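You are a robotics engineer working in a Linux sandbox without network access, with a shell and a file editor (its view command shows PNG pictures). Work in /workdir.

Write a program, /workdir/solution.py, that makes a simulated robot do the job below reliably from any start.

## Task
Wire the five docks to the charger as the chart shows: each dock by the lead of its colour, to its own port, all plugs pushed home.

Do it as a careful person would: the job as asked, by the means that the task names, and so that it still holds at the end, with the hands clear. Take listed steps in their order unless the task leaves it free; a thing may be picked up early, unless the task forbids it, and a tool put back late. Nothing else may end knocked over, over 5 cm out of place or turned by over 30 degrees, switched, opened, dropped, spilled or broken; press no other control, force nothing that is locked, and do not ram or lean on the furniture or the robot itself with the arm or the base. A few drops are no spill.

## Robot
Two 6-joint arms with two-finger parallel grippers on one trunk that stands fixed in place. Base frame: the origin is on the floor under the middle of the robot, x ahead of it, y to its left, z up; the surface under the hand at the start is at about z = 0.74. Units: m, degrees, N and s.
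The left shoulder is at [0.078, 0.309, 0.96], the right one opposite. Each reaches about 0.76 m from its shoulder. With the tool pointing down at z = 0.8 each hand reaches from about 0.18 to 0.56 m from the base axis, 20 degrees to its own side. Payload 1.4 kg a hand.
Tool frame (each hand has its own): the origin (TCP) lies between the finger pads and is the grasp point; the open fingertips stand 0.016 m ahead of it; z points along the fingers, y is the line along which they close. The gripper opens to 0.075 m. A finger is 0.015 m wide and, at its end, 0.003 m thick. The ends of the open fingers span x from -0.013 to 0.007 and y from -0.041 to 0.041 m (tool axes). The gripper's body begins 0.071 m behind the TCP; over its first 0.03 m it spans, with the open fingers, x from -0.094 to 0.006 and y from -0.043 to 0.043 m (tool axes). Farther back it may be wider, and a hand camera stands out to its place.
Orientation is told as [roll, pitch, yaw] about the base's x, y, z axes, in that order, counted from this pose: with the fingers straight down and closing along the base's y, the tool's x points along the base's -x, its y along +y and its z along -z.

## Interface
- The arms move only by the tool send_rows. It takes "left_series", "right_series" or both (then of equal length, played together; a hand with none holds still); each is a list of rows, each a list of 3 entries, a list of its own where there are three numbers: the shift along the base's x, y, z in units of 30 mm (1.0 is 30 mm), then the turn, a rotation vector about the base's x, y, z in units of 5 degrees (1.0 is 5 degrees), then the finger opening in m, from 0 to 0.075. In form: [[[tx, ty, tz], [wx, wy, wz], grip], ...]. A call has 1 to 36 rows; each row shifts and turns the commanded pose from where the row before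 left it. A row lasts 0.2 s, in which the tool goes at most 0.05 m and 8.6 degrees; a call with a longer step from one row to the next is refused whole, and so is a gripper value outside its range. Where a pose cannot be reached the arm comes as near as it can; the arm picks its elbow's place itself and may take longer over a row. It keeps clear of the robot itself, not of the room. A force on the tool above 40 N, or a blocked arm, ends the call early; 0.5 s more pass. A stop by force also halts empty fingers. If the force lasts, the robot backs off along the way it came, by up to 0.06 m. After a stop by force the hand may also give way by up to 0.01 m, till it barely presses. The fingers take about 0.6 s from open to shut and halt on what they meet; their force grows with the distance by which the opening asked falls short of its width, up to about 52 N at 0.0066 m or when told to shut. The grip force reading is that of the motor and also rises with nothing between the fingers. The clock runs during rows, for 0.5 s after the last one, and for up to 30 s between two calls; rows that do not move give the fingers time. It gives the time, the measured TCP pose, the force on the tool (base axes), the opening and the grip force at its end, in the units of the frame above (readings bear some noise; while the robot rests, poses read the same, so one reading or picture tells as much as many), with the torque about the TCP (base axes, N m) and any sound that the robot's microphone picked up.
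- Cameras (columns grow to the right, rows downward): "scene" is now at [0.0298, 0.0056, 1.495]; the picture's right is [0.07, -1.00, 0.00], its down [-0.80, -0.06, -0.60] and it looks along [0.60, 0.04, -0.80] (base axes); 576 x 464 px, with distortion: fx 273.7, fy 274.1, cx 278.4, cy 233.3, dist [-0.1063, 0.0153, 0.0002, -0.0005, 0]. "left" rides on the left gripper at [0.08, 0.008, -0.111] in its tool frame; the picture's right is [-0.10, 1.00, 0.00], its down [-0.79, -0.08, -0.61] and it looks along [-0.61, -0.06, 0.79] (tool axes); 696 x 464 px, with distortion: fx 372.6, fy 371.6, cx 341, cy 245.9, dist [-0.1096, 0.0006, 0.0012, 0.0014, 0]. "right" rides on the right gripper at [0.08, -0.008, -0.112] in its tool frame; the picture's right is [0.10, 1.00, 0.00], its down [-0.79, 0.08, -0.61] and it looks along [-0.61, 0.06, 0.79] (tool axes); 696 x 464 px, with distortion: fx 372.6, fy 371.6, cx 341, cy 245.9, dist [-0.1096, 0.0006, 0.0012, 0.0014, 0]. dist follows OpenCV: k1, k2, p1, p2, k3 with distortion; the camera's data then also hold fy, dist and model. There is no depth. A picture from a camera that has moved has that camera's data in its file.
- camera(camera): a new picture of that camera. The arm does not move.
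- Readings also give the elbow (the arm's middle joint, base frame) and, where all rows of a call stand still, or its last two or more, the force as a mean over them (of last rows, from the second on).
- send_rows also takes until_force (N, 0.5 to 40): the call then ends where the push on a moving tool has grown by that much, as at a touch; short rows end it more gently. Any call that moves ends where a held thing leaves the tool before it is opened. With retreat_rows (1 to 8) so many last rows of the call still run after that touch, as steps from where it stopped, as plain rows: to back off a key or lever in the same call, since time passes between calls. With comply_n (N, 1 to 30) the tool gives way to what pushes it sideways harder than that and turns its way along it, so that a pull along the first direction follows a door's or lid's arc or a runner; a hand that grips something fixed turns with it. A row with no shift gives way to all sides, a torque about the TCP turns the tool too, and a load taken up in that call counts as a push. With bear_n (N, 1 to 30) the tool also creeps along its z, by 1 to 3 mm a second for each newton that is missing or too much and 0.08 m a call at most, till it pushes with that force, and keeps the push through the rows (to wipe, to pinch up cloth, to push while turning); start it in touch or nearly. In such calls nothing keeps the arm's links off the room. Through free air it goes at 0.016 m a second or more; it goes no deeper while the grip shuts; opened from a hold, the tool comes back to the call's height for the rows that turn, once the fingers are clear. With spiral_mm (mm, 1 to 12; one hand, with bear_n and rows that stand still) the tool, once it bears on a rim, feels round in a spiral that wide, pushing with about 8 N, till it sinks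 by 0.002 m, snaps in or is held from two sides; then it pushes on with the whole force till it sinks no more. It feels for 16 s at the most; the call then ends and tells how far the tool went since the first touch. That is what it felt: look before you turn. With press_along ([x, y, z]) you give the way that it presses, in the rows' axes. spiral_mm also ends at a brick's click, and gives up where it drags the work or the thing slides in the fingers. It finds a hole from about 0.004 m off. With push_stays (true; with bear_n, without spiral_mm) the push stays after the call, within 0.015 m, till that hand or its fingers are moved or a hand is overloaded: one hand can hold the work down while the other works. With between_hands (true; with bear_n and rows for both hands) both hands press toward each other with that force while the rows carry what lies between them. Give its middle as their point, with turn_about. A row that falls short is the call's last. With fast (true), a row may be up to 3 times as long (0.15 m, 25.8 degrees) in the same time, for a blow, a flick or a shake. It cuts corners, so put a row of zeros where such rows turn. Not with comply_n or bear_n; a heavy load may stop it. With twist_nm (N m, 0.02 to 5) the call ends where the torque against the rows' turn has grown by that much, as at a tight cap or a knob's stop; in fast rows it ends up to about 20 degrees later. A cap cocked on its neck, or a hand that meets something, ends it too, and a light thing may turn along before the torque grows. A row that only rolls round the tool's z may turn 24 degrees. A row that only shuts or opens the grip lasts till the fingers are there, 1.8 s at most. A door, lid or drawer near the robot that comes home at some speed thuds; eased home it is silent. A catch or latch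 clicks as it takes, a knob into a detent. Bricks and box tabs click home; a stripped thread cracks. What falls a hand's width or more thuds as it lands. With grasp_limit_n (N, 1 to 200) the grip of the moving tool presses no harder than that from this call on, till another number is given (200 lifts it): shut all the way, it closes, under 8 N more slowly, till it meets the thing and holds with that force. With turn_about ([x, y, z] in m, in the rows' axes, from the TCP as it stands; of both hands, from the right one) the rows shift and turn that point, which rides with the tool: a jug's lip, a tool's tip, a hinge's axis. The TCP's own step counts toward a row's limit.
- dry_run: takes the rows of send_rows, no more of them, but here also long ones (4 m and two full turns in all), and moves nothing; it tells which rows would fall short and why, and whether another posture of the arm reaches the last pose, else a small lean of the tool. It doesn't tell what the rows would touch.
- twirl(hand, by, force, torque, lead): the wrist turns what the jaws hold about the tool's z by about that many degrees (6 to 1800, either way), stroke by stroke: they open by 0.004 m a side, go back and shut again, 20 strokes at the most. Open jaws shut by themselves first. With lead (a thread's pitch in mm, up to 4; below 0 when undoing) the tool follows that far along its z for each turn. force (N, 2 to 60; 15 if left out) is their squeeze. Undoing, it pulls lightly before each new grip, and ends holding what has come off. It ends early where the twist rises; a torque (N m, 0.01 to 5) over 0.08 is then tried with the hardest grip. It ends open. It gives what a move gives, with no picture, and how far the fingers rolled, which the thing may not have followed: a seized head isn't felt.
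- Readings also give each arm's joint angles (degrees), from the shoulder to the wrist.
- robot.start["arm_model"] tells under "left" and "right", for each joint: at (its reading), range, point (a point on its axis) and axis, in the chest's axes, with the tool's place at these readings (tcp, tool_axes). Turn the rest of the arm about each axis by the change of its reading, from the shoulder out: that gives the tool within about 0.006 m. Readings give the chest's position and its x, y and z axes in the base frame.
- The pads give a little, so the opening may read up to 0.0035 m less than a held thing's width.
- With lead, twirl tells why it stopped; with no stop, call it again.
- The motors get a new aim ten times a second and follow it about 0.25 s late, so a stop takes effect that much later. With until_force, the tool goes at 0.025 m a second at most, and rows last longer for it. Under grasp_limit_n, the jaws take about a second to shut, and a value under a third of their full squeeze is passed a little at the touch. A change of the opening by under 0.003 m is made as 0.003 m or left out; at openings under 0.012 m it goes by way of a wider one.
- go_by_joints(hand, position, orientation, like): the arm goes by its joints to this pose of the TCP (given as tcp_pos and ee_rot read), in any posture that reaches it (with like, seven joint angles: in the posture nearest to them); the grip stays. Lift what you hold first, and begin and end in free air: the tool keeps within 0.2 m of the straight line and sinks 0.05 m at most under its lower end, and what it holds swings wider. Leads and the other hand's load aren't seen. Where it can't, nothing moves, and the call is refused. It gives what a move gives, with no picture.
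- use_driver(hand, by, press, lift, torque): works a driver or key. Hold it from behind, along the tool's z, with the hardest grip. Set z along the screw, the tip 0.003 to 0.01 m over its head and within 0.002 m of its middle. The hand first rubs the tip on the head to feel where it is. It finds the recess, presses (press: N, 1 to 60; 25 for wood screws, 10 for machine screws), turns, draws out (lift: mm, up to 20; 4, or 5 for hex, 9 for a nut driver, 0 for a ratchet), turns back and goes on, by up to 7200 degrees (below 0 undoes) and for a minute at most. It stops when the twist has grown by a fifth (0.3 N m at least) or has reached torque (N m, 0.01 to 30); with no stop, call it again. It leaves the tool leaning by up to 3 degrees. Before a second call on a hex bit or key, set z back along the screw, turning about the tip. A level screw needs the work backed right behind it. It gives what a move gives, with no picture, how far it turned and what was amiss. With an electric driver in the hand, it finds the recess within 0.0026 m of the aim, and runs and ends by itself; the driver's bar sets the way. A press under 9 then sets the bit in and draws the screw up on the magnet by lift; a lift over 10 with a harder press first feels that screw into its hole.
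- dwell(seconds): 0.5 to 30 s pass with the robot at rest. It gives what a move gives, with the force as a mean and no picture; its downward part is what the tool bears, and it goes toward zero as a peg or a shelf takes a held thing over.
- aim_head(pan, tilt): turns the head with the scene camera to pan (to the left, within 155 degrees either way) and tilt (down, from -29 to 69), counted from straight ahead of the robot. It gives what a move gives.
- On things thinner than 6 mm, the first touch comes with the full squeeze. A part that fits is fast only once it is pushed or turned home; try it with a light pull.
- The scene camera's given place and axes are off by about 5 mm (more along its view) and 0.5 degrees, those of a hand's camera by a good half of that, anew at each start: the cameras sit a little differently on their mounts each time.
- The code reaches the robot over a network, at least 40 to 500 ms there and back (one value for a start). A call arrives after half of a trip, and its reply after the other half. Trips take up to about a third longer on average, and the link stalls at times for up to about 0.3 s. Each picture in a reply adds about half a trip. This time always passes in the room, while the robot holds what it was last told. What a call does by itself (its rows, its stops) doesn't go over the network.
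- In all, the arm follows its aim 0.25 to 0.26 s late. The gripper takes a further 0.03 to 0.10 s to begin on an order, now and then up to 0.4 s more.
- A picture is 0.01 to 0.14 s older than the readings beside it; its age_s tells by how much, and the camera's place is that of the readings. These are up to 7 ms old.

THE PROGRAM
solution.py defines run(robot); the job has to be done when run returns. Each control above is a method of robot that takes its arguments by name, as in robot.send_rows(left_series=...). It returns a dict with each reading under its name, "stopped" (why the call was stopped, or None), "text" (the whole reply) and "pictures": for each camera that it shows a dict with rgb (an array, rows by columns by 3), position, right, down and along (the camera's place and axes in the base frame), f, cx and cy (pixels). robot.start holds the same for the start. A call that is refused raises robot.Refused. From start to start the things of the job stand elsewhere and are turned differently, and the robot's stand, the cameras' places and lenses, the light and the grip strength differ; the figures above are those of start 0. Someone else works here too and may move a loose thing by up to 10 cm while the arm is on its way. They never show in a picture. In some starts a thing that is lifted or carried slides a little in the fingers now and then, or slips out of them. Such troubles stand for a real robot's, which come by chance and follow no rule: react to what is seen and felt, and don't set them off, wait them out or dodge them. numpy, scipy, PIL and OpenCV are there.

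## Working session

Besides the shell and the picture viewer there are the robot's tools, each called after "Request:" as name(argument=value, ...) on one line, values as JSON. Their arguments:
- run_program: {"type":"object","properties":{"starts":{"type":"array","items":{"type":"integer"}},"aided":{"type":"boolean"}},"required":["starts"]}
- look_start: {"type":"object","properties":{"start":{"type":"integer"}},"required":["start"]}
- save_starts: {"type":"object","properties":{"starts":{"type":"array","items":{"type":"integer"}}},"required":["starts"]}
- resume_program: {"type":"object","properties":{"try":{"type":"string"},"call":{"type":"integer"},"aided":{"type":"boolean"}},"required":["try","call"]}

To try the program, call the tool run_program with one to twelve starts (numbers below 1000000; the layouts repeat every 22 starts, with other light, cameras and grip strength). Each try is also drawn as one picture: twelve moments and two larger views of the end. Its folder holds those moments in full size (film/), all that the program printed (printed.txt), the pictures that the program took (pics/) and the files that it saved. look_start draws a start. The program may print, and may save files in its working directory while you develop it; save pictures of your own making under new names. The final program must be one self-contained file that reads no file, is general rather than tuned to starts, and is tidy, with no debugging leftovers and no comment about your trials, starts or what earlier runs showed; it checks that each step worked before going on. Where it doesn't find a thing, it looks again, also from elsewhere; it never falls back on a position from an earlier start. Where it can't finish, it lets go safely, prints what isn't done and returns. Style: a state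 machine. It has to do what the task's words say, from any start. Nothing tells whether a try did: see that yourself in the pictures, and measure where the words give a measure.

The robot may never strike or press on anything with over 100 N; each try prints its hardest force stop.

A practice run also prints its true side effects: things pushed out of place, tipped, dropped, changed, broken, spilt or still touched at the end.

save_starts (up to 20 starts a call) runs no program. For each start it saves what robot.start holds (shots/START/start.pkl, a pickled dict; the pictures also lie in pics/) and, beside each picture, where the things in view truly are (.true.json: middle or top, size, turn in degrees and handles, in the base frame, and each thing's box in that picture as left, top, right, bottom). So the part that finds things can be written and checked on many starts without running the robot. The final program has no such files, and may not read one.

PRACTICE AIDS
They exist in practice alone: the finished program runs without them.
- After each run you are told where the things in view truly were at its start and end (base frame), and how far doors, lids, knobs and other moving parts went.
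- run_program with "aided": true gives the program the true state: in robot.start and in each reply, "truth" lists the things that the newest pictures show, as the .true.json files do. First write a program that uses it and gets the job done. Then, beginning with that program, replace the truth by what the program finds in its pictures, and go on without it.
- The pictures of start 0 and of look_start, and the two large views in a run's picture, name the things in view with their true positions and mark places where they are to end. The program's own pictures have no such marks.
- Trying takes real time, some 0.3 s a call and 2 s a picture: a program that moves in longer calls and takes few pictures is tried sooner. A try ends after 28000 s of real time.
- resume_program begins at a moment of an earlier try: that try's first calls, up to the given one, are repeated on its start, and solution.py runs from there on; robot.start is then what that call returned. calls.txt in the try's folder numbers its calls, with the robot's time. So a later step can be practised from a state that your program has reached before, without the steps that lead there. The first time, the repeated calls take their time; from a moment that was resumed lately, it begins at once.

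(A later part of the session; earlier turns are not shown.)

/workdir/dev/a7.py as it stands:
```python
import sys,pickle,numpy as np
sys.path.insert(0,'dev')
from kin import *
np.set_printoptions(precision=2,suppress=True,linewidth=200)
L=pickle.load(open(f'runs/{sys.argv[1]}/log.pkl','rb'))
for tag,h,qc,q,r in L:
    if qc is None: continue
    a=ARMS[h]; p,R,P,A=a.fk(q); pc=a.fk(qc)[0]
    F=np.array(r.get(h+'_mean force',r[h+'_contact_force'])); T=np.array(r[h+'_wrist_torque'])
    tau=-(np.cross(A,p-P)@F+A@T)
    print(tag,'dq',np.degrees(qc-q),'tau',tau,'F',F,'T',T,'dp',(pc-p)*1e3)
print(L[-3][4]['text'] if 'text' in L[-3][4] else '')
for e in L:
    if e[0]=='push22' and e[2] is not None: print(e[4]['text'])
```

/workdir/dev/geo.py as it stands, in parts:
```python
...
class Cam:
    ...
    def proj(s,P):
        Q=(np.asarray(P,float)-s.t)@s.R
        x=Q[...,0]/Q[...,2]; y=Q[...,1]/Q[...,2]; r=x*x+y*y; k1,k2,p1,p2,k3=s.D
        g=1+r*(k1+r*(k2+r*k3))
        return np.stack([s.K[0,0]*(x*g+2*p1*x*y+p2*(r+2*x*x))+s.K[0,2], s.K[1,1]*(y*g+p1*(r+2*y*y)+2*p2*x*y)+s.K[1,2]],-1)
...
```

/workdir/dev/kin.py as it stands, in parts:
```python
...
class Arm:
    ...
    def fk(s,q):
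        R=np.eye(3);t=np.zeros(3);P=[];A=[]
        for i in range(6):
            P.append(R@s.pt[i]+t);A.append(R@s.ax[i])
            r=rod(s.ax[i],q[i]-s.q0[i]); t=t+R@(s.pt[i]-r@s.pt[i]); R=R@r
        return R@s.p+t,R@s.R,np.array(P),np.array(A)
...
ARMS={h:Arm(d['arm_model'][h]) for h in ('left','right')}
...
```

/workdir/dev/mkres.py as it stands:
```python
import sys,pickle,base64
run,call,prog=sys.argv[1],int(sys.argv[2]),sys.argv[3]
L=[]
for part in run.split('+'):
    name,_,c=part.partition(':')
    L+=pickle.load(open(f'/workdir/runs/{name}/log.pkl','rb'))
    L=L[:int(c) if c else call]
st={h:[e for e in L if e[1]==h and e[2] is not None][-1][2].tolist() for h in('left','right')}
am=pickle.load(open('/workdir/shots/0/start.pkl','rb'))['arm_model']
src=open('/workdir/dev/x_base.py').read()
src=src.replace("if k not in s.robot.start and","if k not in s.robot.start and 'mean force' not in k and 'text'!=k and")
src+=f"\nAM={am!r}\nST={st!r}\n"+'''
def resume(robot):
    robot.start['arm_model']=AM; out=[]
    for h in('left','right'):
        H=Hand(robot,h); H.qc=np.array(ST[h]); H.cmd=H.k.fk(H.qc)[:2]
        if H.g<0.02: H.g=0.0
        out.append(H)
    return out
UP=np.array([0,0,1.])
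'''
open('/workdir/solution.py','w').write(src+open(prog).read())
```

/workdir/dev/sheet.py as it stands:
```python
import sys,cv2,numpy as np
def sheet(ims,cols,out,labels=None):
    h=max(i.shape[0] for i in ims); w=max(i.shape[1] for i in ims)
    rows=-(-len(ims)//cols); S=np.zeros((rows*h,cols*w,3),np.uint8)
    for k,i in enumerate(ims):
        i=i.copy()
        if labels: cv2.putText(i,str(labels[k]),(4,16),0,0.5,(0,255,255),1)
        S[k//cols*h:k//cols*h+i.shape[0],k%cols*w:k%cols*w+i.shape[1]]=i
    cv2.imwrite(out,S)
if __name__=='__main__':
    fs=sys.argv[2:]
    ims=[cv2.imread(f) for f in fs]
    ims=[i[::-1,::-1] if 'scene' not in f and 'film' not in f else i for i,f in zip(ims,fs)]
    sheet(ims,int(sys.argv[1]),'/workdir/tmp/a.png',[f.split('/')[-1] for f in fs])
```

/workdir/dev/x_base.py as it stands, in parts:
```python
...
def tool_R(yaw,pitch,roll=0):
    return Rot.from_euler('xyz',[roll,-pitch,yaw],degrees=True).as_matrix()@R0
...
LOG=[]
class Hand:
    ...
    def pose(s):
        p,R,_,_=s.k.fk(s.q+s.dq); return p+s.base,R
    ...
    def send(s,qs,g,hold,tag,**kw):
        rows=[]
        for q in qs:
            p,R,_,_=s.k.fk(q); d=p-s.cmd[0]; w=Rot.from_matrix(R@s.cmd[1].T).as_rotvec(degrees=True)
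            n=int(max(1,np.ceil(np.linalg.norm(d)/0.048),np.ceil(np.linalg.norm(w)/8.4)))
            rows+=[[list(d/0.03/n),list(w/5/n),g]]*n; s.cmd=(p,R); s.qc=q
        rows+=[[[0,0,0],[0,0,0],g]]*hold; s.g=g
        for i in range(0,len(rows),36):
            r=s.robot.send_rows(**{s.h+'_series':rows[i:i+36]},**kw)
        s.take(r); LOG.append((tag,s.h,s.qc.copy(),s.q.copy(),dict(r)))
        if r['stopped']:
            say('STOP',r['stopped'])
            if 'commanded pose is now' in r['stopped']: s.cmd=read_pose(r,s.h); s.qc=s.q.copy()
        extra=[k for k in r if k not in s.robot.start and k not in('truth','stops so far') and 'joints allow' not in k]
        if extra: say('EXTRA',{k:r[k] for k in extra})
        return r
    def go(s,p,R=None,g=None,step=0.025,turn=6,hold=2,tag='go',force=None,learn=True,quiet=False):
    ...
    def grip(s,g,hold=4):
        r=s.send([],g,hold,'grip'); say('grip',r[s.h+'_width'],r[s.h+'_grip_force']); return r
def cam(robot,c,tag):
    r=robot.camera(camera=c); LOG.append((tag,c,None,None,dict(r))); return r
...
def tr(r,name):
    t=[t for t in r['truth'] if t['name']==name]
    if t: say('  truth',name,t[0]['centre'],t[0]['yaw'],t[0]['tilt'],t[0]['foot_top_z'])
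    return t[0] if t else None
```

View /workdir/tmp/a.png

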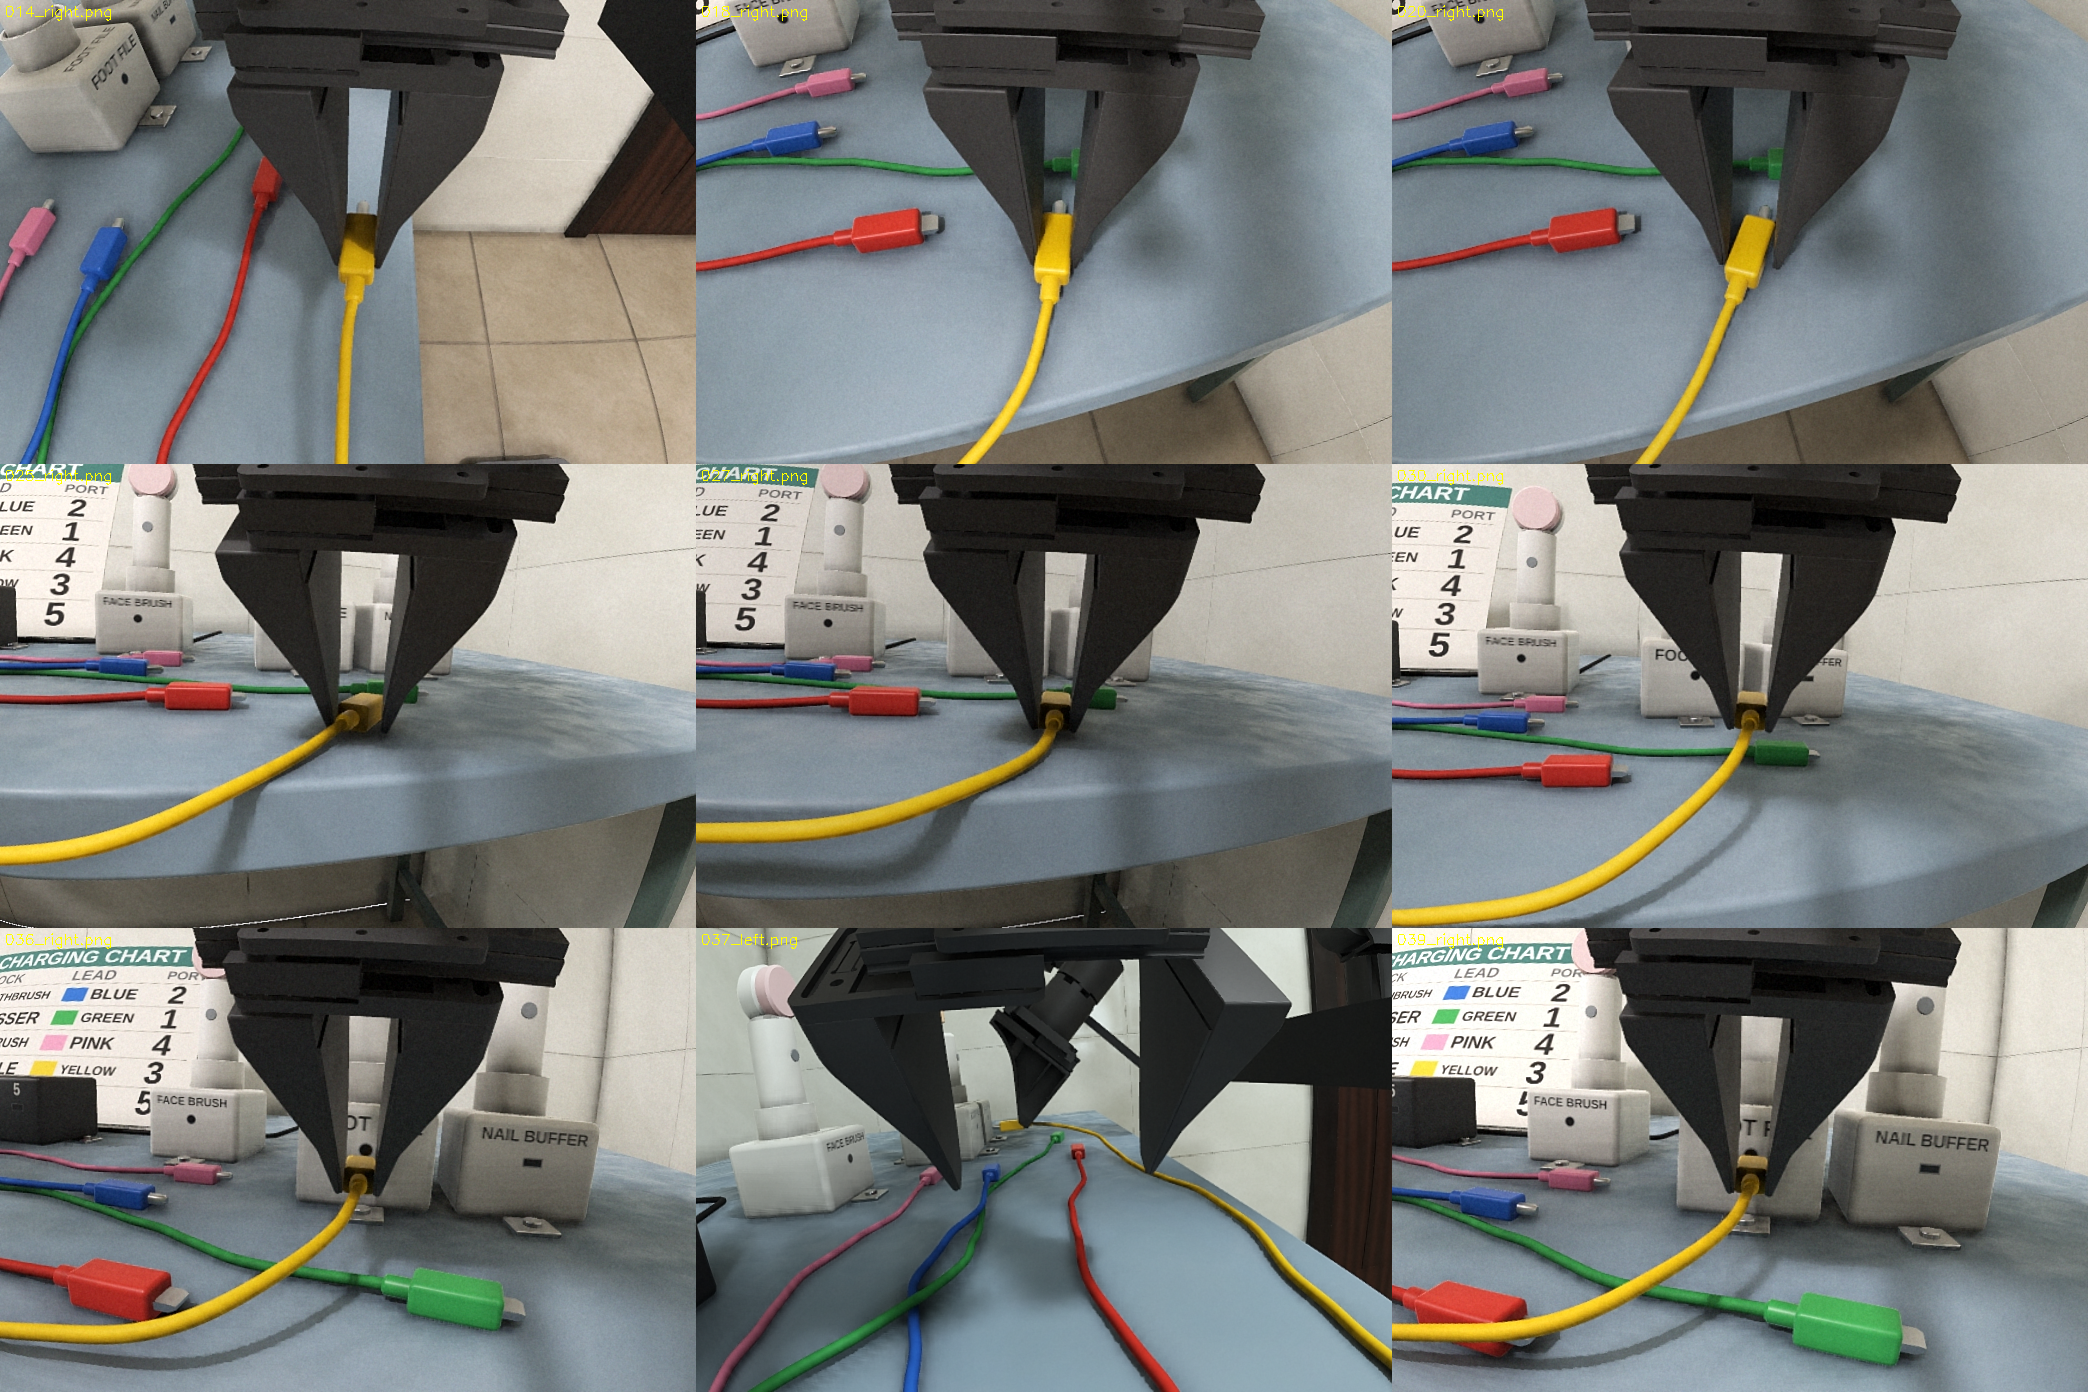

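```bash
cd /workdir; sed -i "s/if k not in s.robot.start and k not in('truth','stops so far')/if k not in s.robot.start and 'mean force' not in k and k not in('truth','stops so far','text')/" dev/x_base.py
sed -n 12,20p runs/010_start0/calls.txt
cat > dev/x5.py <<'E'
X=np.array([1.,0,0])
def run(robot):
    L,H=resume(robot); name='yellow small plug'; H.g=0.018
    try:
        c=np.array([0.35,-0.389,0.7455]); f=Rot.from_euler('z',-20,degrees=True).apply(X)
        H.go(c-f*0.002+UP*0.014,tool_R(-20,15),hold=0)
        H.go(c-f*0.005+UP*0.014,tool_R(-20,30),hold=0)
        H.go(c-f*0.007+UP*0.016,tool_R(-20,43))
        H.go(c-f*0.007+UP*0.009,tool_R(-20,43),step=0.004); tr(cam(robot,H.h,'pitched'),name)
        H.grip(0.0); tr(cam(robot,H.h,'closed'),name)
        H.go(c+UP*0.04,step=0.01)
        L.go([0.3,0.1,0.95],tool_R(-60,20)); L.go([0.40,-0.10,0.79],tool_R(-88,42))
        H.go([0.42,-0.39,0.782],tool_R(0,43)); tr(cam(robot,'right','pre'),name)
        H.go([0.44,-0.39,0.782],step=0.005)
        tr(cam(robot,'right','pre'),name); cam(robot,'left','side')
    finally:
        pickle.dump(LOG,open('log.pkl','wb'))
E
python3 dev/mkres.py 010_start0 15 dev/x5.py
```

```text
12 22.6 s send_rows
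13 24.7 s send_rows
14 25.1 s camera
15 27.3 s send_rows
16 27.6 s camera
17 29.6 s send_rows
18 31.4 s send_rows
19 33.7 s send_rows
20 34.0 s camera
```

Request:
resume_program(try="010_start0", call=15, aided=true)

```text
start 0: the program ran to its end; ended at 53 s after 15 calls; force stops 0; side effects: charge yellow lead b is still touched; picture: runs/011_start0/film.png
truly, at the start (base frame, m): blue lead middle [0.449, -0.026, 0.743]; blue flat plug middle [0.45, 0.218, 0.745], turned -1.0 degrees; blue small plug middle [0.456, -0.27, 0.746], turned -178.0 degrees; green lead middle [0.451, -0.186, 0.744]; green flat plug middle [0.519, 0.048, 0.746], turned -17.0 degrees; green small plug middle [0.393, -0.422, 0.745], turned 166.0 degrees; pink lead middle [0.514, -0.037, 0.742]; pink flat plug middle [0.516, 0.209, 0.745], turned 0.0 degrees; pink small plug middle [0.511, -0.283, 0.745], turned 180.0 degrees; yellow lead middle [0.332, -0.012, 0.742]; yellow flat plug middle [0.344, 0.234, 0.745], turned -3.0 degrees; yellow small plug middle [0.32, -0.258, 0.745], turned 177.0 degrees; red lead middle [0.389, -0.079, 0.742]; red flat plug middle [0.402, 0.167, 0.745], turned -3.0 degrees; red small plug middle [0.377, -0.323, 0.745], turned 177.0 degrees; cordless toothbrush middle [0.533, 0.38, 0.883], turned -90.0 degrees
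truly, at the end (base frame, m): blue lead middle [0.449, -0.026, 0.743]; blue small plug middle [0.456, -0.27, 0.746], turned -178.0 degrees; green lead middle [0.451, -0.186, 0.744]; green small plug middle [0.393, -0.422, 0.745], turned 166.0 degrees; pink lead middle [0.514, -0.037, 0.742]; pink small plug middle [0.511, -0.283, 0.745], turned 180.0 degrees; yellow lead middle [0.342, -0.213, 0.749]; yellow flat plug middle [0.324, 0.029, 0.745], turned -2.0 degrees; yellow small plug middle [0.456, -0.393, 0.773], turned -90.0 degrees; red lead middle [0.389, -0.079, 0.742]; red flat plug middle [0.402, 0.167, 0.745], turned -3.0 degrees; red small plug middle [0.377, -0.323, 0.745], turned 177.0 degrees; cordless foot file middle [0.533, -0.39, 0.86], turned -90.0 degrees; cordless nail buffer middle [0.533, -0.48, 0.861], turned -90.0 degrees; cordless face brush middle [0.613, -0.25, 0.865], turned -90.0 degrees; charging chart middle [0.779, 0.055, 0.873], turned -85.0 degrees
```

```bash
cd /workdir; cat runs/011_start0/say.txt;  tail -3 runs/011_start0/calls.txt; python3 dev/sheet.py 3 $(ls runs/011_start0/pics/*.png | grep -v scene | tail -6)
```

```text
go right [ 0.3481 -0.3883  0.7595] err [-5.7  0.8 -0.4] [0.3 1.2 0. ] F [3.7, -2.9, -3.0] w 0.018 0.2
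go right [ 0.3453 -0.3873  0.7595] err [-8.1  2.  -2.4] [ 0.4  1.8 -0.2] F [3.1, -3.6, -3.9] w 0.018 0.1
go right [ 0.3434 -0.3866  0.7615] err [-3.   0.4 -1.2] [ 0.   0.5 -0. ] F [-0.3, -1.8, 5.0] w 0.018 0.1
go right [ 0.3434 -0.3866  0.7545] err [ 5.6 -1.5  2.4] [-0.  -0.7  0.1] F [-3.1, -0.3, 5.0] w 0.018 0.1
  truth yellow small plug [0.361, -0.396, 0.746] -129.0 90 [0.74, 0.751]
grip 0.0118 52.0
  truth yellow small plug [0.366, -0.395, 0.746] -109.0 90 [0.74, 0.751]
go right [ 0.35   -0.389   0.7855] err [ 3.6 -1.1  3.8] [-0.1 -0.7 -0. ] F [-1.0, 0.7, -5.8] w 0.0118 51.6
go left [0.3  0.1  0.95] err [ 3.1 -2.   1.1] [-0.3 -0.5 -0. ] F [-2.8, 3.4, -1.4] w 0.075 0.1
go left [ 0.4  -0.1   0.79] err [ 3.9 -2.9  5.5] [-0.3 -0.9  0.2] F [-6.3, 6.1, 1.9] w 0.075 0.0
go right [ 0.42  -0.39   0.782] err [ 0.9 -1.1  1. ] [ 0.2 -0.3 -0.2] F [-4.5, 2.1, 1.9] w 0.0118 51.7
  truth yellow small plug [0.437, -0.391, 0.773] -90.0 90 [0.767, 0.779]
go right [ 0.44  -0.39   0.782] err [ 0.1 -0.7  0.4] [-0.4 -0.1 -0.2] F [-5.3, 0.1, 2.2] w 0.0118 51.4
  truth yellow small plug [0.456, -0.393, 0.773] -90.0 90 [0.767, 0.779]
28 52.0 s send_rows
29 52.4 s camera
30 52.9 s camera
```

```bash
cd /workdir; cat > dev/x6.py <<'E'
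X=np.array([1.,0,0])
def run(robot):
    L,H=resume(robot); name='yellow small plug'
    try:
        R=tool_R(0,43); off=np.array([0.016,-0.0023,-0.0094]); S=np.array([0.4655,-0.39,0.773])
        H.go(S-off-X*0.03,R,step=0.006); H.go(S-off-X*0.008,R,step=0.004); tr(cam(robot,'right','pre'),name)
        for f in (1,3,6,9,12,15,18,21):
            p=H.pose()[0]; t=S-off; t[0]=max(t[0],p[0]+0.001)
            r=H.go(t,R,step=0.003,force=(X*f,S+X*0.02),tag='push%d'%f,hold=3); tr(cam(robot,'left','push'),name)
            if r['stopped']: break
    finally:
        pickle.dump(LOG,open('log.pkl','wb'))
E
python3 dev/mkres.py 010_start0:15+011_start0 28 dev/x6.py
```

```text
(no output)
```

Request:
resume_program(try="011_start0", call=28, aided=true)

```text
start 0: the program ran to its end; ended at 77 s after 19 calls; force stops 0; side effects: charge yellow lead b is still touched; picture: runs/012_start0/film.png
truly, at the start (base frame, m): blue lead middle [0.449, -0.026, 0.743]; blue flat plug middle [0.45, 0.218, 0.745], turned -1.0 degrees; blue small plug middle [0.456, -0.27, 0.746], turned -178.0 degrees; green lead middle [0.451, -0.186, 0.744]; green flat plug middle [0.519, 0.048, 0.746], turned -17.0 degrees; green small plug middle [0.393, -0.422, 0.745], turned 166.0 degrees; pink lead middle [0.514, -0.037, 0.742]; pink flat plug middle [0.516, 0.209, 0.745], turned 0.0 degrees; pink small plug middle [0.511, -0.283, 0.745], turned 180.0 degrees; yellow lead middle [0.332, -0.012, 0.742]; yellow flat plug middle [0.344, 0.234, 0.745], turned -3.0 degrees; yellow small plug middle [0.32, -0.258, 0.745], turned 177.0 degrees; red lead middle [0.389, -0.079, 0.742]; red flat plug middle [0.402, 0.167, 0.745], turned -3.0 degrees; red small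 plug middle [0.377, -0.323, 0.745], turned 177.0 degrees; cordless toothbrush middle [0.533, 0.38, 0.883], turned -90.0 degrees
truly, at the end (base frame, m): blue lead middle [0.449, -0.026, 0.743]; blue small plug middle [0.456, -0.27, 0.746], turned -178.0 degrees; green lead middle [0.451, -0.186, 0.744]; green small plug middle [0.393, -0.422, 0.745], turned 166.0 degrees; pink lead middle [0.514, -0.037, 0.742]; pink small plug middle [0.511, -0.283, 0.745], turned 180.0 degrees; yellow lead middle [0.347, -0.214, 0.75]; yellow flat plug middle [0.323, 0.025, 0.745], turned -3.0 degrees; yellow small plug middle [0.471, -0.39, 0.775], turned -90.0 degrees; red lead middle [0.389, -0.079, 0.742]; red flat plug middle [0.402, 0.167, 0.745], turned -3.0 degrees; red small plug middle [0.377, -0.323, 0.745], turned 177.0 degrees; cordless foot file middle [0.533, -0.39, 0.86], turned -90.0 degrees; cordless nail buffer middle [0.533, -0.48, 0.861], turned -90.0 degrees; cordless face brush middle [0.613, -0.25, 0.865], turned -90.0 degrees; charging chart middle [0.779, 0.055, 0.873], turned -85.0 degrees
```

```bash
cd /workdir; cat runs/012_start0/say.txt; python3 dev/a7.py 012_start0 | head -12
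```

```text
go right [ 0.4195 -0.3877  0.7824] err [0.1 0.3 0.9] [-0.1  0.  -0.2] F [4.4, -1.0, -4.2] w 0.0118 51.3
go right [ 0.4415 -0.3877  0.7824] err [ 2.4 -2.1  1.5] [-0.5 -0.4 -0.3] F [-5.1, 1.0, 2.6] w 0.0118 51.7
  truth yellow small plug [0.459, -0.392, 0.774] -90.0 90 [0.769, 0.78]
push1 right [ 0.4495 -0.3877  0.7824] err [-0.4 -0.1  2.1] [-0.  -0.1  0.1] F [-9.9, 0.8, 5.1] w 0.0118 52.2
  truth yellow small plug [0.464, -0.39, 0.775] -90.0 87 [0.768, 0.782]
push3 right [ 0.4501 -0.3877  0.7824] err [ 0.7 -0.1  2.7] [-0.1 -0.3 -0.2] F [-12.3, -0.1, 5.8] w 0.0118 52.1
  truth yellow small plug [0.464, -0.39, 0.775] -90.0 87 [0.768, 0.782]
push6 right [ 0.4517 -0.3877  0.7824] err [0.6 0.2 3.3] [ 0.  -0.5  0.1] F [-14.7, 1.9, 4.9] w 0.0118 51.8
  truth yellow small plug [0.465, -0.39, 0.775] -90.0 87 [0.768, 0.782]
push9 right [ 0.4534 -0.3877  0.7824] err [0.1 0.5 4.2] [ 0.1 -0.5  0.1] F [-20.1, 1.4, 5.4] w 0.0118 51.6
  truth yellow small plug [0.466, -0.39, 0.775] -90.0 87 [0.768, 0.782]
push12 right [ 0.4545 -0.3877  0.7824] err [1.  0.6 4.9] [ 0.  -0.8 -0. ] F [-23.4, 1.3, 7.7] w 0.0118 51.8
  truth yellow small plug [0.467, -0.39, 0.775] -90.0 87 [0.768, 0.782]
EXTRA {'heard': 'snap'}
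push15 right [ 0.4565 -0.3877  0.7824] err [3.7 0.6 5.3] [-0.  -1.1  0.1] F [-24.5, 1.6, 5.2] w 0.0118 51.8
  truth yellow small plug [0.471, -0.39, 0.775] -90.0 88 [0.768, 0.781]
push18 right [ 0.4611 -0.3877  0.7824] err [-0.   1.   5.7] [ 0.1 -1.1  0.2] F [-32.3, 2.9, 6.3] w 0.0118 51.4
  truth yellow small plug [0.471, -0.39, 0.775] -90.0 88 [0.768, 0.781]
push21 right [ 0.4621 -0.3877  0.7824] err [-0.3  1.2  6.3] [ 0.  -1.1  0.2] F [-35.5, 2.0, 6.6] w 0.0118 51.6
  truth yellow small plug [0.471, -0.39, 0.775] -90.0 88 [0.768, 0.781]
go dq [-0.54 -0.99  0.57 -1.26 -1.04 -0.68] tau [-0.33 -0.61  1.05  0.35  0.02 -0.07] F [ 5.66 -0.26 -3.89] T [ 0.01  0.12 -0.11] dp [ 2.42 -1.84  6.9 ]
go dq [ 0.34  0.79 -1.05  1.12  0.25  0.5 ] tau [ 0.43  0.01 -1.56 -0.66 -0.13  0.03] F [-5.72  0.27  2.17] T [-0.04 -0.06  0.02] dp [ 1.9   1.48 -2.93]
push1 dq [ 0.49  1.23 -1.63 -0.66 -0.84  0.62] tau [ 0.64  0.54 -2.45 -1.05 -0.13  0.  ] F [-10.32   0.78   5.38] T [-0.02 -0.08  0.03] dp [11.12  3.34  1.97]
push3 dq [ 0.46  0.97 -2.19 -4.94 -0.15  0.38] tau [ 0.83  0.26 -3.09 -1.41 -0.16  0.04] F [-11.87   0.44   5.51] T [0.03 0.04 0.12] dp [28.02 -3.88 18.75]
push6 dq [ 0.37  0.69 -3.21 -7.41 -1.68 -0.29] tau [ 0.7  -0.41 -4.57 -2.1  -0.13 -0.13] F [-15.03   1.95   5.  ] T [ 0.02  0.   -0.04] dp [42.49 -4.58 34.5 ]
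push9 dq [  0.91   0.61  -4.2  -10.25  -0.86   0.19] tau [ 1.17 -0.99 -6.11 -2.87 -0.26 -0.07] F [-19.16   1.42   5.1 ] T [0.05 0.05 0.07] dp [56.51 -6.12 50.03]
push12 dq [  1.04   0.26  -5.17 -15.62  -1.46   0.16] tau [ 1.42 -1.05 -7.21 -3.5  -0.32 -0.1 ] F [-22.73   1.59   7.  ] T [0.11 0.33 0.09] dp [75.05 -8.13 78.03]
push15 dq [  1.11  -0.42  -5.71 -16.93  -1.97  -0.18] tau [ 1.52 -1.82 -8.07 -3.81 -0.4  -0.09] F [-23.94   1.71   4.77] T [0.03 0.11 0.04] dp [81.25 -7.56 92.46]
push18 dq [  1.48  -0.22  -7.42 -20.46  -2.22   0.45] tau [  1.84  -2.22 -10.6   -5.02  -0.39  -0.09] F [-31.87   2.46   6.87] T [0.07 0.15 0.15] dp [ 96.46  -6.84 115.71]
push21 dq [  1.62  -0.43  -8.39 -24.21  -2.8    0.12] tau [  2.18  -2.9  -12.09  -5.79  -0.5   -0.13] F [-35.38   2.4    6.59] T [0.11 0.23 0.15] dp [106.66  -6.47 139.33]
taken
```

```bash
cd /workdir; cat runs/012_start0/calls.txt | tail -20 | tr '\n' ';'; python3 -c "
import cv2,numpy as np,glob
fs=sorted(glob.glob('runs/012_start0/pics/*left.png'))
ims=[]
for f in [fs[0],fs[4],fs[5],fs[-1]]:
    im=cv2.imread(f)[::-1,::-1]
    ims.append(cv2.resize(im[160:240,260:360],None,fx=6,fy=6,interpolation=cv2.INTER_CUBIC))
cv2.imwrite('tmp/a.png',np.vstack([np.hstack(ims[:2]),np.hstack(ims[2:])]))
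"; cat dev/plot.py | head -40
```

```text
28 52.0 s send_rows;29 54.1 s send_rows;30 56.6 s send_rows;31 57.0 s camera;32 59.3 s send_rows;33 59.6 s camera;34 61.5 s send_rows;35 61.9 s camera;36 63.8 s send_rows;37 64.1 s camera;38 66.2 s send_rows;39 66.5 s camera;40 68.6 s send_rows;41 69.0 s camera;42 71.1 s send_rows;43 71.5 s camera;44 73.6 s send_rows;45 74.0 s camera;46 76.0 s send_rows;47 76.4 s camera;import numpy as np, cv2
COL=[(200,0,0),(0,140,0),(0,0,220),(160,0,160),(0,140,200),(120,120,0),(0,0,0)]
def plot(series,w=1300,h=190,title=''):
    im=np.full((h,w,3),255,np.uint8); a=np.concatenate([np.asarray(s,float) for s in series]); lo,hi=np.nanmin(a),np.nanmax(a)+1e-9
    Y=lambda v:int((h-10)-(v-lo)/(hi-lo)*(h-20))
    if lo<0<hi: cv2.line(im,(50,Y(0)),(w,Y(0)),(200,200,200))
    for k,s in enumerate(series):
        pts=np.array([(50+int(i/(len(s)-1)*(w-60)),Y(v)) for i,v in enumerate(s)])
        cv2.polylines(im,[pts],False,COL[k%7],1,cv2.LINE_AA)
        for p in pts: cv2.circle(im,tuple(map(int,p)),2,COL[k%7],-1)
    cv2.putText(im,'%.2f'%hi,(0,12),0,.4,(0,0,0)); cv2.putText(im,'%.2f'%lo,(0,h-4),0,.4,(0,0,0)); cv2.putText(im,title,(60,12),0,.45,(0,0,0))
    return im
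```

View /workdir/tmp/a.png

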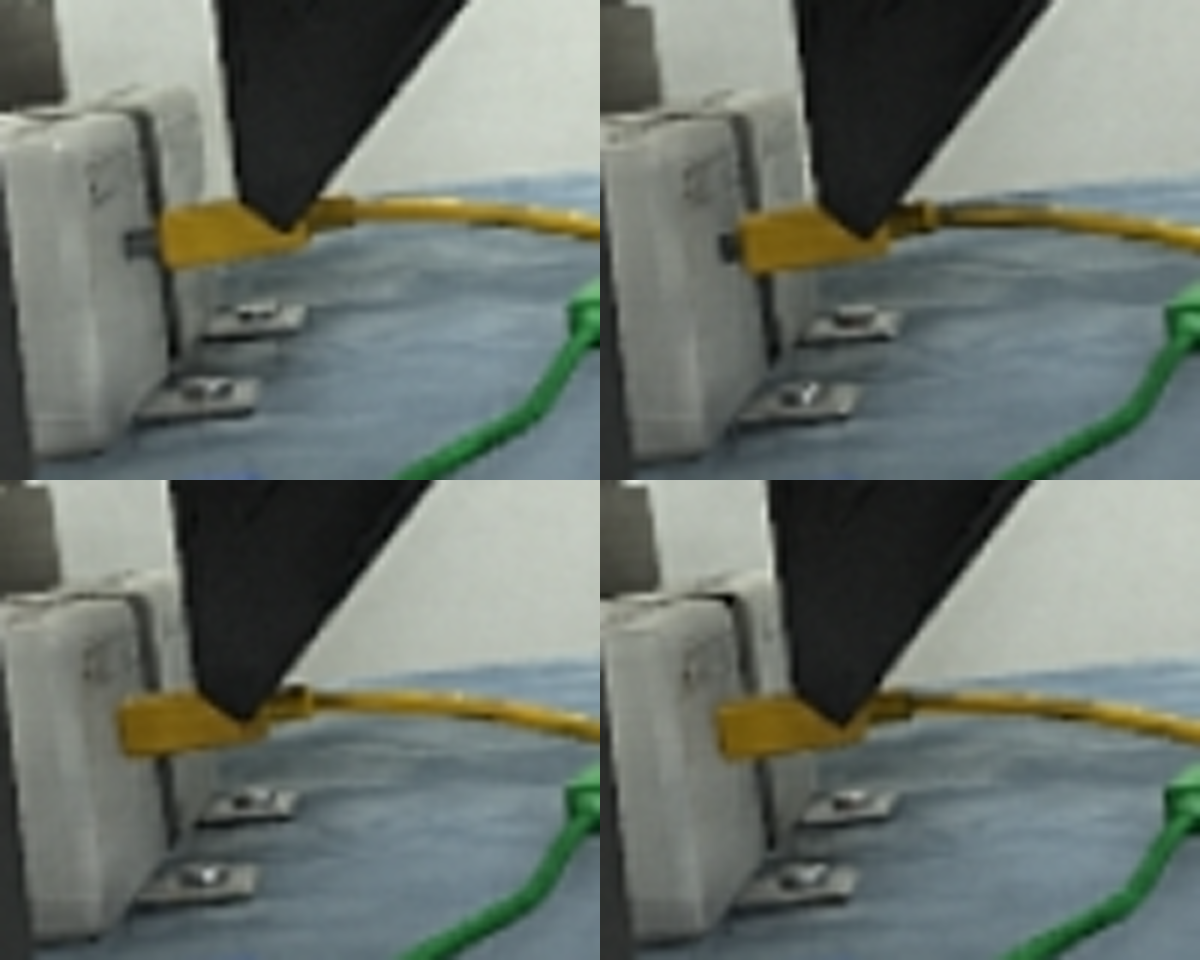

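```bash
cd /workdir; sed -n 1,200p dev/sfm5.py; python3 - <<'E'
import pickle
d=pickle.load(open('/workdir/tmp/sfm5.pkl','rb'))
print(type(d), len(d))
try:
    print(d.keys())
except: print(type(d[0]), d[0].keys() if hasattr(d[0],'keys') else len(d[0]))
E
```

```text
import pickle,sys; sys.path.insert(0,'/workdir/dev')
from geo import *
from kin import *
from base import read_pose
W,X=pickle.load(open('tmp/sfm3.pkl','rb'))
W=[v for v in W if v['nobs']>50]
for v in W:
    v['est'].t=v['est'].t-[0.007,0,0]
    a=ARMS[v['c']]; p,R=read_pose(v['r'],v['c']); v['q'],_=a.ik(p,R,it=200)
    p,R,_,_=a.fk(v['q']); v['mR']=R.T@v['cam'].R; v['mt']=R.T@(v['cam'].t-p)
    v['qc'],_=a.ik(*v['r']['cmd'][v['c']],it=200)
pickle.dump(W,open('tmp/sfm5.pkl','wb'))
for h in('left','right'):
  U=[v for v in W if v['c']==h]
  print(h,'mount',np.mean([v['mt'] for v in U],0),np.std([v['mt'] for v in U],0))
  for use in (0,1):
    def res(y):
        o=[]
        for v in U:
            p,R,_,_=ARMS[h].fk(v['q']+y[:6]+use*y[12:18]*(v['qc']-v['q']))
            Rc=R@Rot.from_rotvec(y[6:9]).as_matrix()@v['mR']; tc=p+R@(v['mt']+y[9:12])
            o+=list(np.r_[Rot.from_matrix(v['est'].R@Rc.T).as_rotvec(degrees=True)/0.15,(v['est'].t-tc)*1e3])
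        return np.r_[o,y/np.r_[[0.03]*3,[0.06]*3,[0.005]*3,[0.002]*3,[1]*6]]
    r=least_squares(res,np.zeros(18),loss='soft_l1'); y=r.x
    e=r.fun[:-18].reshape(-1,6)*[.15,.15,.15,1,1,1]
    print(np.degrees(y[:9]).round(2).tolist(),(y[9:12]*1e3).round(1),y[12:].round(2),'rms',np.sqrt((e**2).mean(0)).round(2))
  print(e.round(2)[::2])Traceback (most recent call last):
  File "<stdin>", line 2, in <module>
ModuleNotFoundError: No module named 'geo'
```

```bash
cd /workdir; cat dev/sfm6.py; echo ------; cat dev/sfm7.py
```

```text
import pickle,sys; sys.path.insert(0,'/workdir/dev')
from geo import *
from kin import *
from base import read_pose
np.set_printoptions(precision=1,suppress=True,linewidth=200)
W=pickle.load(open('tmp/sfm5.pkl','rb'))
for h in('left','right'):
  for v in [v for v in W if v['c']==h][::1 if h=='right' else 3]:
    p,R,P,A=ARMS[h].fk(v['q']); Rt=v['est'].R@v['mR'].T; pt=v['est'].t-Rt@v['mt']
    w=Rot.from_matrix(Rt@R.T).as_rotvec(degrees=True)
    print(h,np.degrees(v['q']),'dp',(pt-p)*1e3,'dp tool',R.T@(pt-p)*1e3,'w',w,'w456',np.linalg.solve(A[3:].T,w))
------
import pickle,sys; sys.path.insert(0,'/workdir/dev')
from geo import *
from kin import *
from base import read_pose
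W=pickle.load(open('tmp/sfm5.pkl','rb'))
def grav(a,q):
    p,R,P,A=a.fk(q)
    ms=[(1.5,(P[1]+P[2])/2,1),(1.0,(P[2]+P[3])/2,2),(0.45,(P[3]+P[4])/2,3),(0.4,P[5],4),(0.7,P[5]+R[:,2]*0.06,5)]
    return np.array([sum(np.cross(c-P[j],[0,0,-9.81*m])@A[j] for m,c,k in ms if k>=j) for j in range(6)])
for h in('left','right'):
  U=[v for v in W if v['c']==h]
  for v in U: v['g']=grav(ARMS[h],v['q'])
  for use in (0,1):
    def res(y):
        o=[]
        for v in U:
            p,R,_,_=ARMS[h].fk(v['q']+y[:6]+y[12:18]*(v['qc']-v['q'])+use*y[21:27]*v['g'])
            Rc=R@Rot.from_rotvec(y[6:9]).as_matrix()@v['mR']; tc=p+R@(v['mt']+y[9:12])+y[18:21]
            o+=list(np.r_[Rot.from_matrix(v['est'].R@Rc.T).as_rotvec(degrees=True)/0.1,(v['est'].t-tc)*2e3])
        return np.r_[o,y/np.r_[[0.03]*3,[0.06]*3,[0.005]*3,[0.002]*3,[1]*6,[0.02]*3,[0.005]*6]]
    r=least_squares(res,np.zeros(27),loss='soft_l1'); y=r.x
    e=r.fun[:-27].reshape(-1,6)*[.1,.1,.1,.5,.5,.5]
    print(h,'dq',np.degrees(y[:6]).round(2).tolist(),'mount',np.degrees(y[6:9]).round(2),(y[9:12]*1e3).round(1),'lash',y[12:18].round(2),'base',(y[18:21]*1e3).round(1),'flex',(y[21:]*1e3).round(1),'rms',np.sqrt((e**2).mean(0)).round(2))
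    if not use:
      d=pickle.load(open('shots/0/start.pkl','rb')); p0,R0_=read_pose(d,h); q,_=ARMS[h].ik(p0,R0_); print('at start',(ARMS[h].fk(q+y[:6])[0]+y[18:21]-p0)*1e3)
```

```bash
cd /workdir; cat >> dev/sfm7.py <<'E'
    CAL[h]=dict(y=y,mR=np.mean([v['mR'] for v in U],0),mt=np.mean([v['mt'] for v in U],0))
pickle.dump(CAL,open('tmp/cal0.pkl','wb'))
E
sed -i "s/^W=pickle.load(open('tmp\/sfm5.pkl','rb'))/W=pickle.load(open('tmp\/sfm5.pkl','rb')); CAL={}/" dev/sfm7.py; python3 dev/sfm7.py
cat > dev/cal0.py <<'E'
import pickle,sys; sys.path.insert(0,'/workdir/dev')
from geo import *
from kin import *
CAL=pickle.load(open('/workdir/tmp/cal0.pkl','rb'))
def grav(a,q):
    p,R,P,A=a.fk(q)
    ms=[(1.5,(P[1]+P[2])/2,1),(1.0,(P[2]+P[3])/2,2),(0.45,(P[3]+P[4])/2,3),(0.4,P[5],4),(0.7,P[5]+R[:,2]*0.06,5)]
    return np.array([sum(np.cross(c-P[j],[0,0,-9.81*m])@A[j] for m,c,k in ms if k>=j) for j in range(6)])
def true_tool(h,q,qc):
    y=CAL[h]['y']; p,R,_,_=ARMS[h].fk(q+y[:6]+y[12:18]*np.clip(qc-q,-.03,.03)+y[21:27]*grav(ARMS[h],q)); return p+y[18:21],R
def true_cam(h,q,qc,pic):
    y=CAL[h]['y']; p,R=true_tool(h,q,qc)
    return Cam(pic,R@Rot.from_rotvec(y[6:9]).as_matrix()@CAL[h]['mR'],p+R@(CAL[h]['mt']+y[9:12]))
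def views(run):
    L=pickle.load(open(f'/workdir/runs/{run}/log.pkl','rb')); last={}; out=[]
    for tag,h,qc,q,r in L:
        if qc is not None: last[h]=(q,qc)
        elif h in last:
            pic=r['pictures'][h]; out.append(dict(tag=tag,h=h,cam=true_cam(h,*last[h],pic),tool=true_tool(h,*last[h]),rgb=pic['rgb'],truth=r.get('truth'),q=last[h][0],qc=last[h][1],run=run))
    return out
E
cat > dev/a8.py <<'E'
from cal0 import *
V=[v for r in ('007_start0','010_start0','011_start0','012_start0','008_start0') for v in views(r) if v['h']=='right']
for name,S in (('foot',[0.486,-0.39,0.773]),('nail',[0.486,-0.48,0.773]),('face',[0.566,-0.25,0.773])):
    obs=[]
    for v in V:
        if (np.array(S)-v['cam'].t)@v['cam'].R[:,2]<0.05: continue
        u=v['cam'].proj(S); g=cv2.cvtColor(v['rgb'],cv2.COLOR_RGB2GRAY).astype(float)
        if not(20<u[0]<676 and 20<u[1]<444): continue
        x,y=int(u[0])-16,int(u[1])-11; w=g[y:y+23,x:x+33]
        th=(np.percentile(w,80)+w.min())/2; n,lab,st,c=cv2.connectedComponentsWithStats((w<th).astype(np.uint8))
        for k in range(1,n):
            if st[k,0]>0 and st[k,1]>0 and st[k,0]+st[k,2]<33 and st[k,1]+st[k,3]<23 and st[k,4]>15 and np.linalg.norm(c[k]-[16,11])<8 and np.percentile(w,80)>2*w.min(): obs.append((v,c[k]+[x,y]))
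    r=least_squares(lambda P:np.concatenate([v['cam'].proj(P)-u for v,u in obs]),S,loss='soft_l1')
    print(name,len(obs),r.x); print(np.c_[[v['cam'].t for v,u in obs],r.fun.reshape(-1,2)])
E
cd dev; python3 a8.py
```

```text
left dq [-0.02, 0.43, 0.94, -1.14, -0.06, -1.05] mount [-0.54 -0.9  -0.03] [4.2 1.  1.4] lash [-0.48 -0.09 -0.04  0.   -0.22  0.  ] base [ 2.7 -0.9  4.1] flex [0. 0. 0. 0. 0. 0.] rms [0.11 0.08 0.07 0.31 0.29 0.31]
at start [ 3.4908  0.2201 -2.0064]
left dq [-0.04, -0.76, 0.49, -0.59, 0.2, -1.06] mount [-0.27 -0.82 -0.03] [4.6 1.2 1.3] lash [-0.5  -0.09 -0.03 -0.02 -0.22 -0.  ] base [ 3.2 -1.6  0.2] flex [-0.   1.2  0.6  5.6  0.4  0. ] rms [0.11 0.05 0.07 0.2  0.25 0.22]
right dq [-0.02, 0.56, 1.24, 4.41, -0.55, 4.2] mount [ 0.31 -0.69 -0.06] [-0.1  3.2  0.9] lash [-0.56 -0.03 -0.09  0.   -0.18 -0.08] base [28.6 -5.3 -0.6] flex [0. 0. 0. 0. 0. 0.] rms [0.14 0.08 0.04 0.41 0.36 0.93]
at start [ 5.867  -6.7123 -3.0048]
right dq [-0.1, -0.91, -0.17, 5.08, -0.3, 4.13] mount [-0.   -0.6  -0.04] [-0.1  2.1  1.3] lash [-0.6  -0.1  -0.03 -0.05 -0.16 -0.07] base [28.3 -3.3 -4.8] flex [ 0.   1.7  3.4  7.8 -0.3  0. ] rms [0.1  0.08 0.04 0.25 0.27 0.57]
foot 16 [ 0.4897 -0.3903  0.7734]
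[[ 0.3179 -0.1762  0.936   2.155   0.0147]
 [ 0.3213 -0.1767  0.8986 -0.2572 -1.6432]
 [ 0.3001 -0.3942  0.818  -0.5797 -0.1741]
 [ 0.3231 -0.1772  0.8661 -1.2324 -1.9068]
 [ 0.3231 -0.1766  0.866  -1.7845 -1.433 ]
 [ 0.3227 -0.1768  0.8989  0.0052 -1.5009]
 [ 0.2921 -0.3949  0.8054 -0.4409  2.0954]
 [ 0.3058 -0.3976  0.8061  0.5794  0.5087]
 [ 0.2896 -0.3967  0.8095  1.1099  2.0838]
 [ 0.3083 -0.3967  0.8097 -1.137  -0.3599]
 [ 0.3094 -0.3942  0.8268 -1.6655  3.6516]
 [ 0.3234 -0.3951  0.8293 -1.0918  1.2458]
 [ 0.3279 -0.3951  0.8278 -0.299   1.6402]
 [ 0.3307 -0.395   0.8291 -0.1542  0.2254]
 [ 0.3327 -0.3947  0.8307  0.5891 -1.5229]
 [ 0.3329 -0.3944  0.8308  1.4504 -1.6147]]
nail 26 [ 0.4876 -0.48    0.772 ]
[[ 0.3179 -0.1762  0.936  -1.0747 -2.6764]
 [ 0.3213 -0.1767  0.8986 -3.2547 -4.3228]
 [ 0.2604 -0.35    0.8599  0.6461 -0.4996]
 [ 0.2639 -0.3506  0.8213  0.6147 -2.3879]
 [ 0.3001 -0.3942  0.818  -1.0372 -1.0618]
 [ 0.3101 -0.396   0.8191 -2.6763 -0.4511]
 [ 0.3101 -0.3959  0.818  -2.0236  0.0265]
 [ 0.3201 -0.3971  0.8186 -1.3435  0.532 ]
 [ 0.3227 -0.1768  0.8989 -3.0767 -4.2445]
 [ 0.2921 -0.3949  0.8054 -0.2706 -1.5291]
 [ 0.3058 -0.3976  0.8061  0.5967 -0.2965]
 [ 0.2896 -0.3967  0.8095  1.8178 -0.8501]
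 [ 0.3083 -0.3967  0.8097 -1.0531 -0.204 ]
 [ 0.3118 -0.3958  0.8104 -1.1229  0.204 ]
 [ 0.3094 -0.3942  0.8268 -1.2546 -0.2325]
 [ 0.3234 -0.3951  0.8293 -1.4283  0.8602]
 [ 0.3279 -0.3951  0.8278  0.217   1.4103]
 [ 0.3307 -0.395   0.8291 -0.8352  2.1146]
 [ 0.332  -0.3951  0.8304  0.4607  2.8556]
 [ 0.3327 -0.3947  0.8307  0.0303  1.7594]
 [ 0.3329 -0.3944  0.8308 -0.6305  1.6466]
 [ 0.3327 -0.3947  0.8308  0.7814  1.5742]
 [ 0.334  -0.3951  0.8329  2.2023  0.077 ]
 [ 0.3345 -0.3953  0.8333  2.6513  0.1327]
 [ 0.3352 -0.3958  0.8347  3.1902 -0.1829]
 [ 0.3362 -0.3962  0.8369  5.1427 -0.6193]]
face 31 [ 0.5637 -0.2528  0.7725]
[[ 0.2604 -0.35    0.8599 -1.6783  0.3953]
 [ 0.2642 -0.3505  0.8063 -1.6381 -0.615 ]
 [ 0.2614 -0.3506  0.7926  0.7854 -0.1555]
 [ 0.2624 -0.3506  0.7912  0.5685  0.3165]
 [ 0.2639 -0.3506  0.8213 -1.3933 -0.8236]
 [ 0.3001 -0.3942  0.818  -0.8802  0.0058]
 [ 0.3101 -0.396   0.8191 -1.7283  0.2819]
 [ 0.3101 -0.3959  0.818  -1.2956  0.7511]
 [ 0.3201 -0.3971  0.8186 -1.0214  0.4438]
 [ 0.2092 -0.3455  0.7808  1.665  -0.3907]
 [ 0.2176 -0.3477  0.778   1.4981 -1.2903]
 [ 0.2203 -0.3489  0.8086 -0.0132 -2.0117]
 [ 0.2921 -0.3949  0.8054 -0.0318 -0.1137]
 [ 0.3058 -0.3976  0.8061  0.4494  0.0817]
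 [ 0.2262 -0.3494  0.7811 -0.8511 -1.7648]
 [ 0.227  -0.3489  0.781  -1.4302 -0.9303]
 [ 0.2896 -0.3967  0.8095  1.2931 -0.164 ]
 [ 0.3083 -0.3967  0.8097 -0.755   0.6333]
 [ 0.3118 -0.3958  0.8104 -0.3467  0.1166]
 [ 0.3094 -0.3942  0.8268 -1.3874 -0.248 ]
 [ 0.3234 -0.3951  0.8293 -0.9058  0.4591]
 [ 0.3279 -0.3951  0.8278  0.1313  0.9841]
 [ 0.3307 -0.395   0.8291 -0.0008  0.8033]
 [ 0.332  -0.3951  0.8304  0.3506  0.8291]
 [ 0.3327 -0.3947  0.8307  0.2065  0.9962]
 [ 0.3329 -0.3944  0.8308  0.1321  1.2079]
 [ 0.3327 -0.3947  0.8308  0.8219  1.02  ]
 [ 0.334  -0.3951  0.8329  2.3637 -0.3676]
 [ 0.3345 -0.3953  0.8333  2.9068 -0.9199]
 [ 0.3352 -0.3958  0.8347  3.3835 -1.2902]
 [ 0.3362 -0.3962  0.8369  5.3238 -2.0814]]
```

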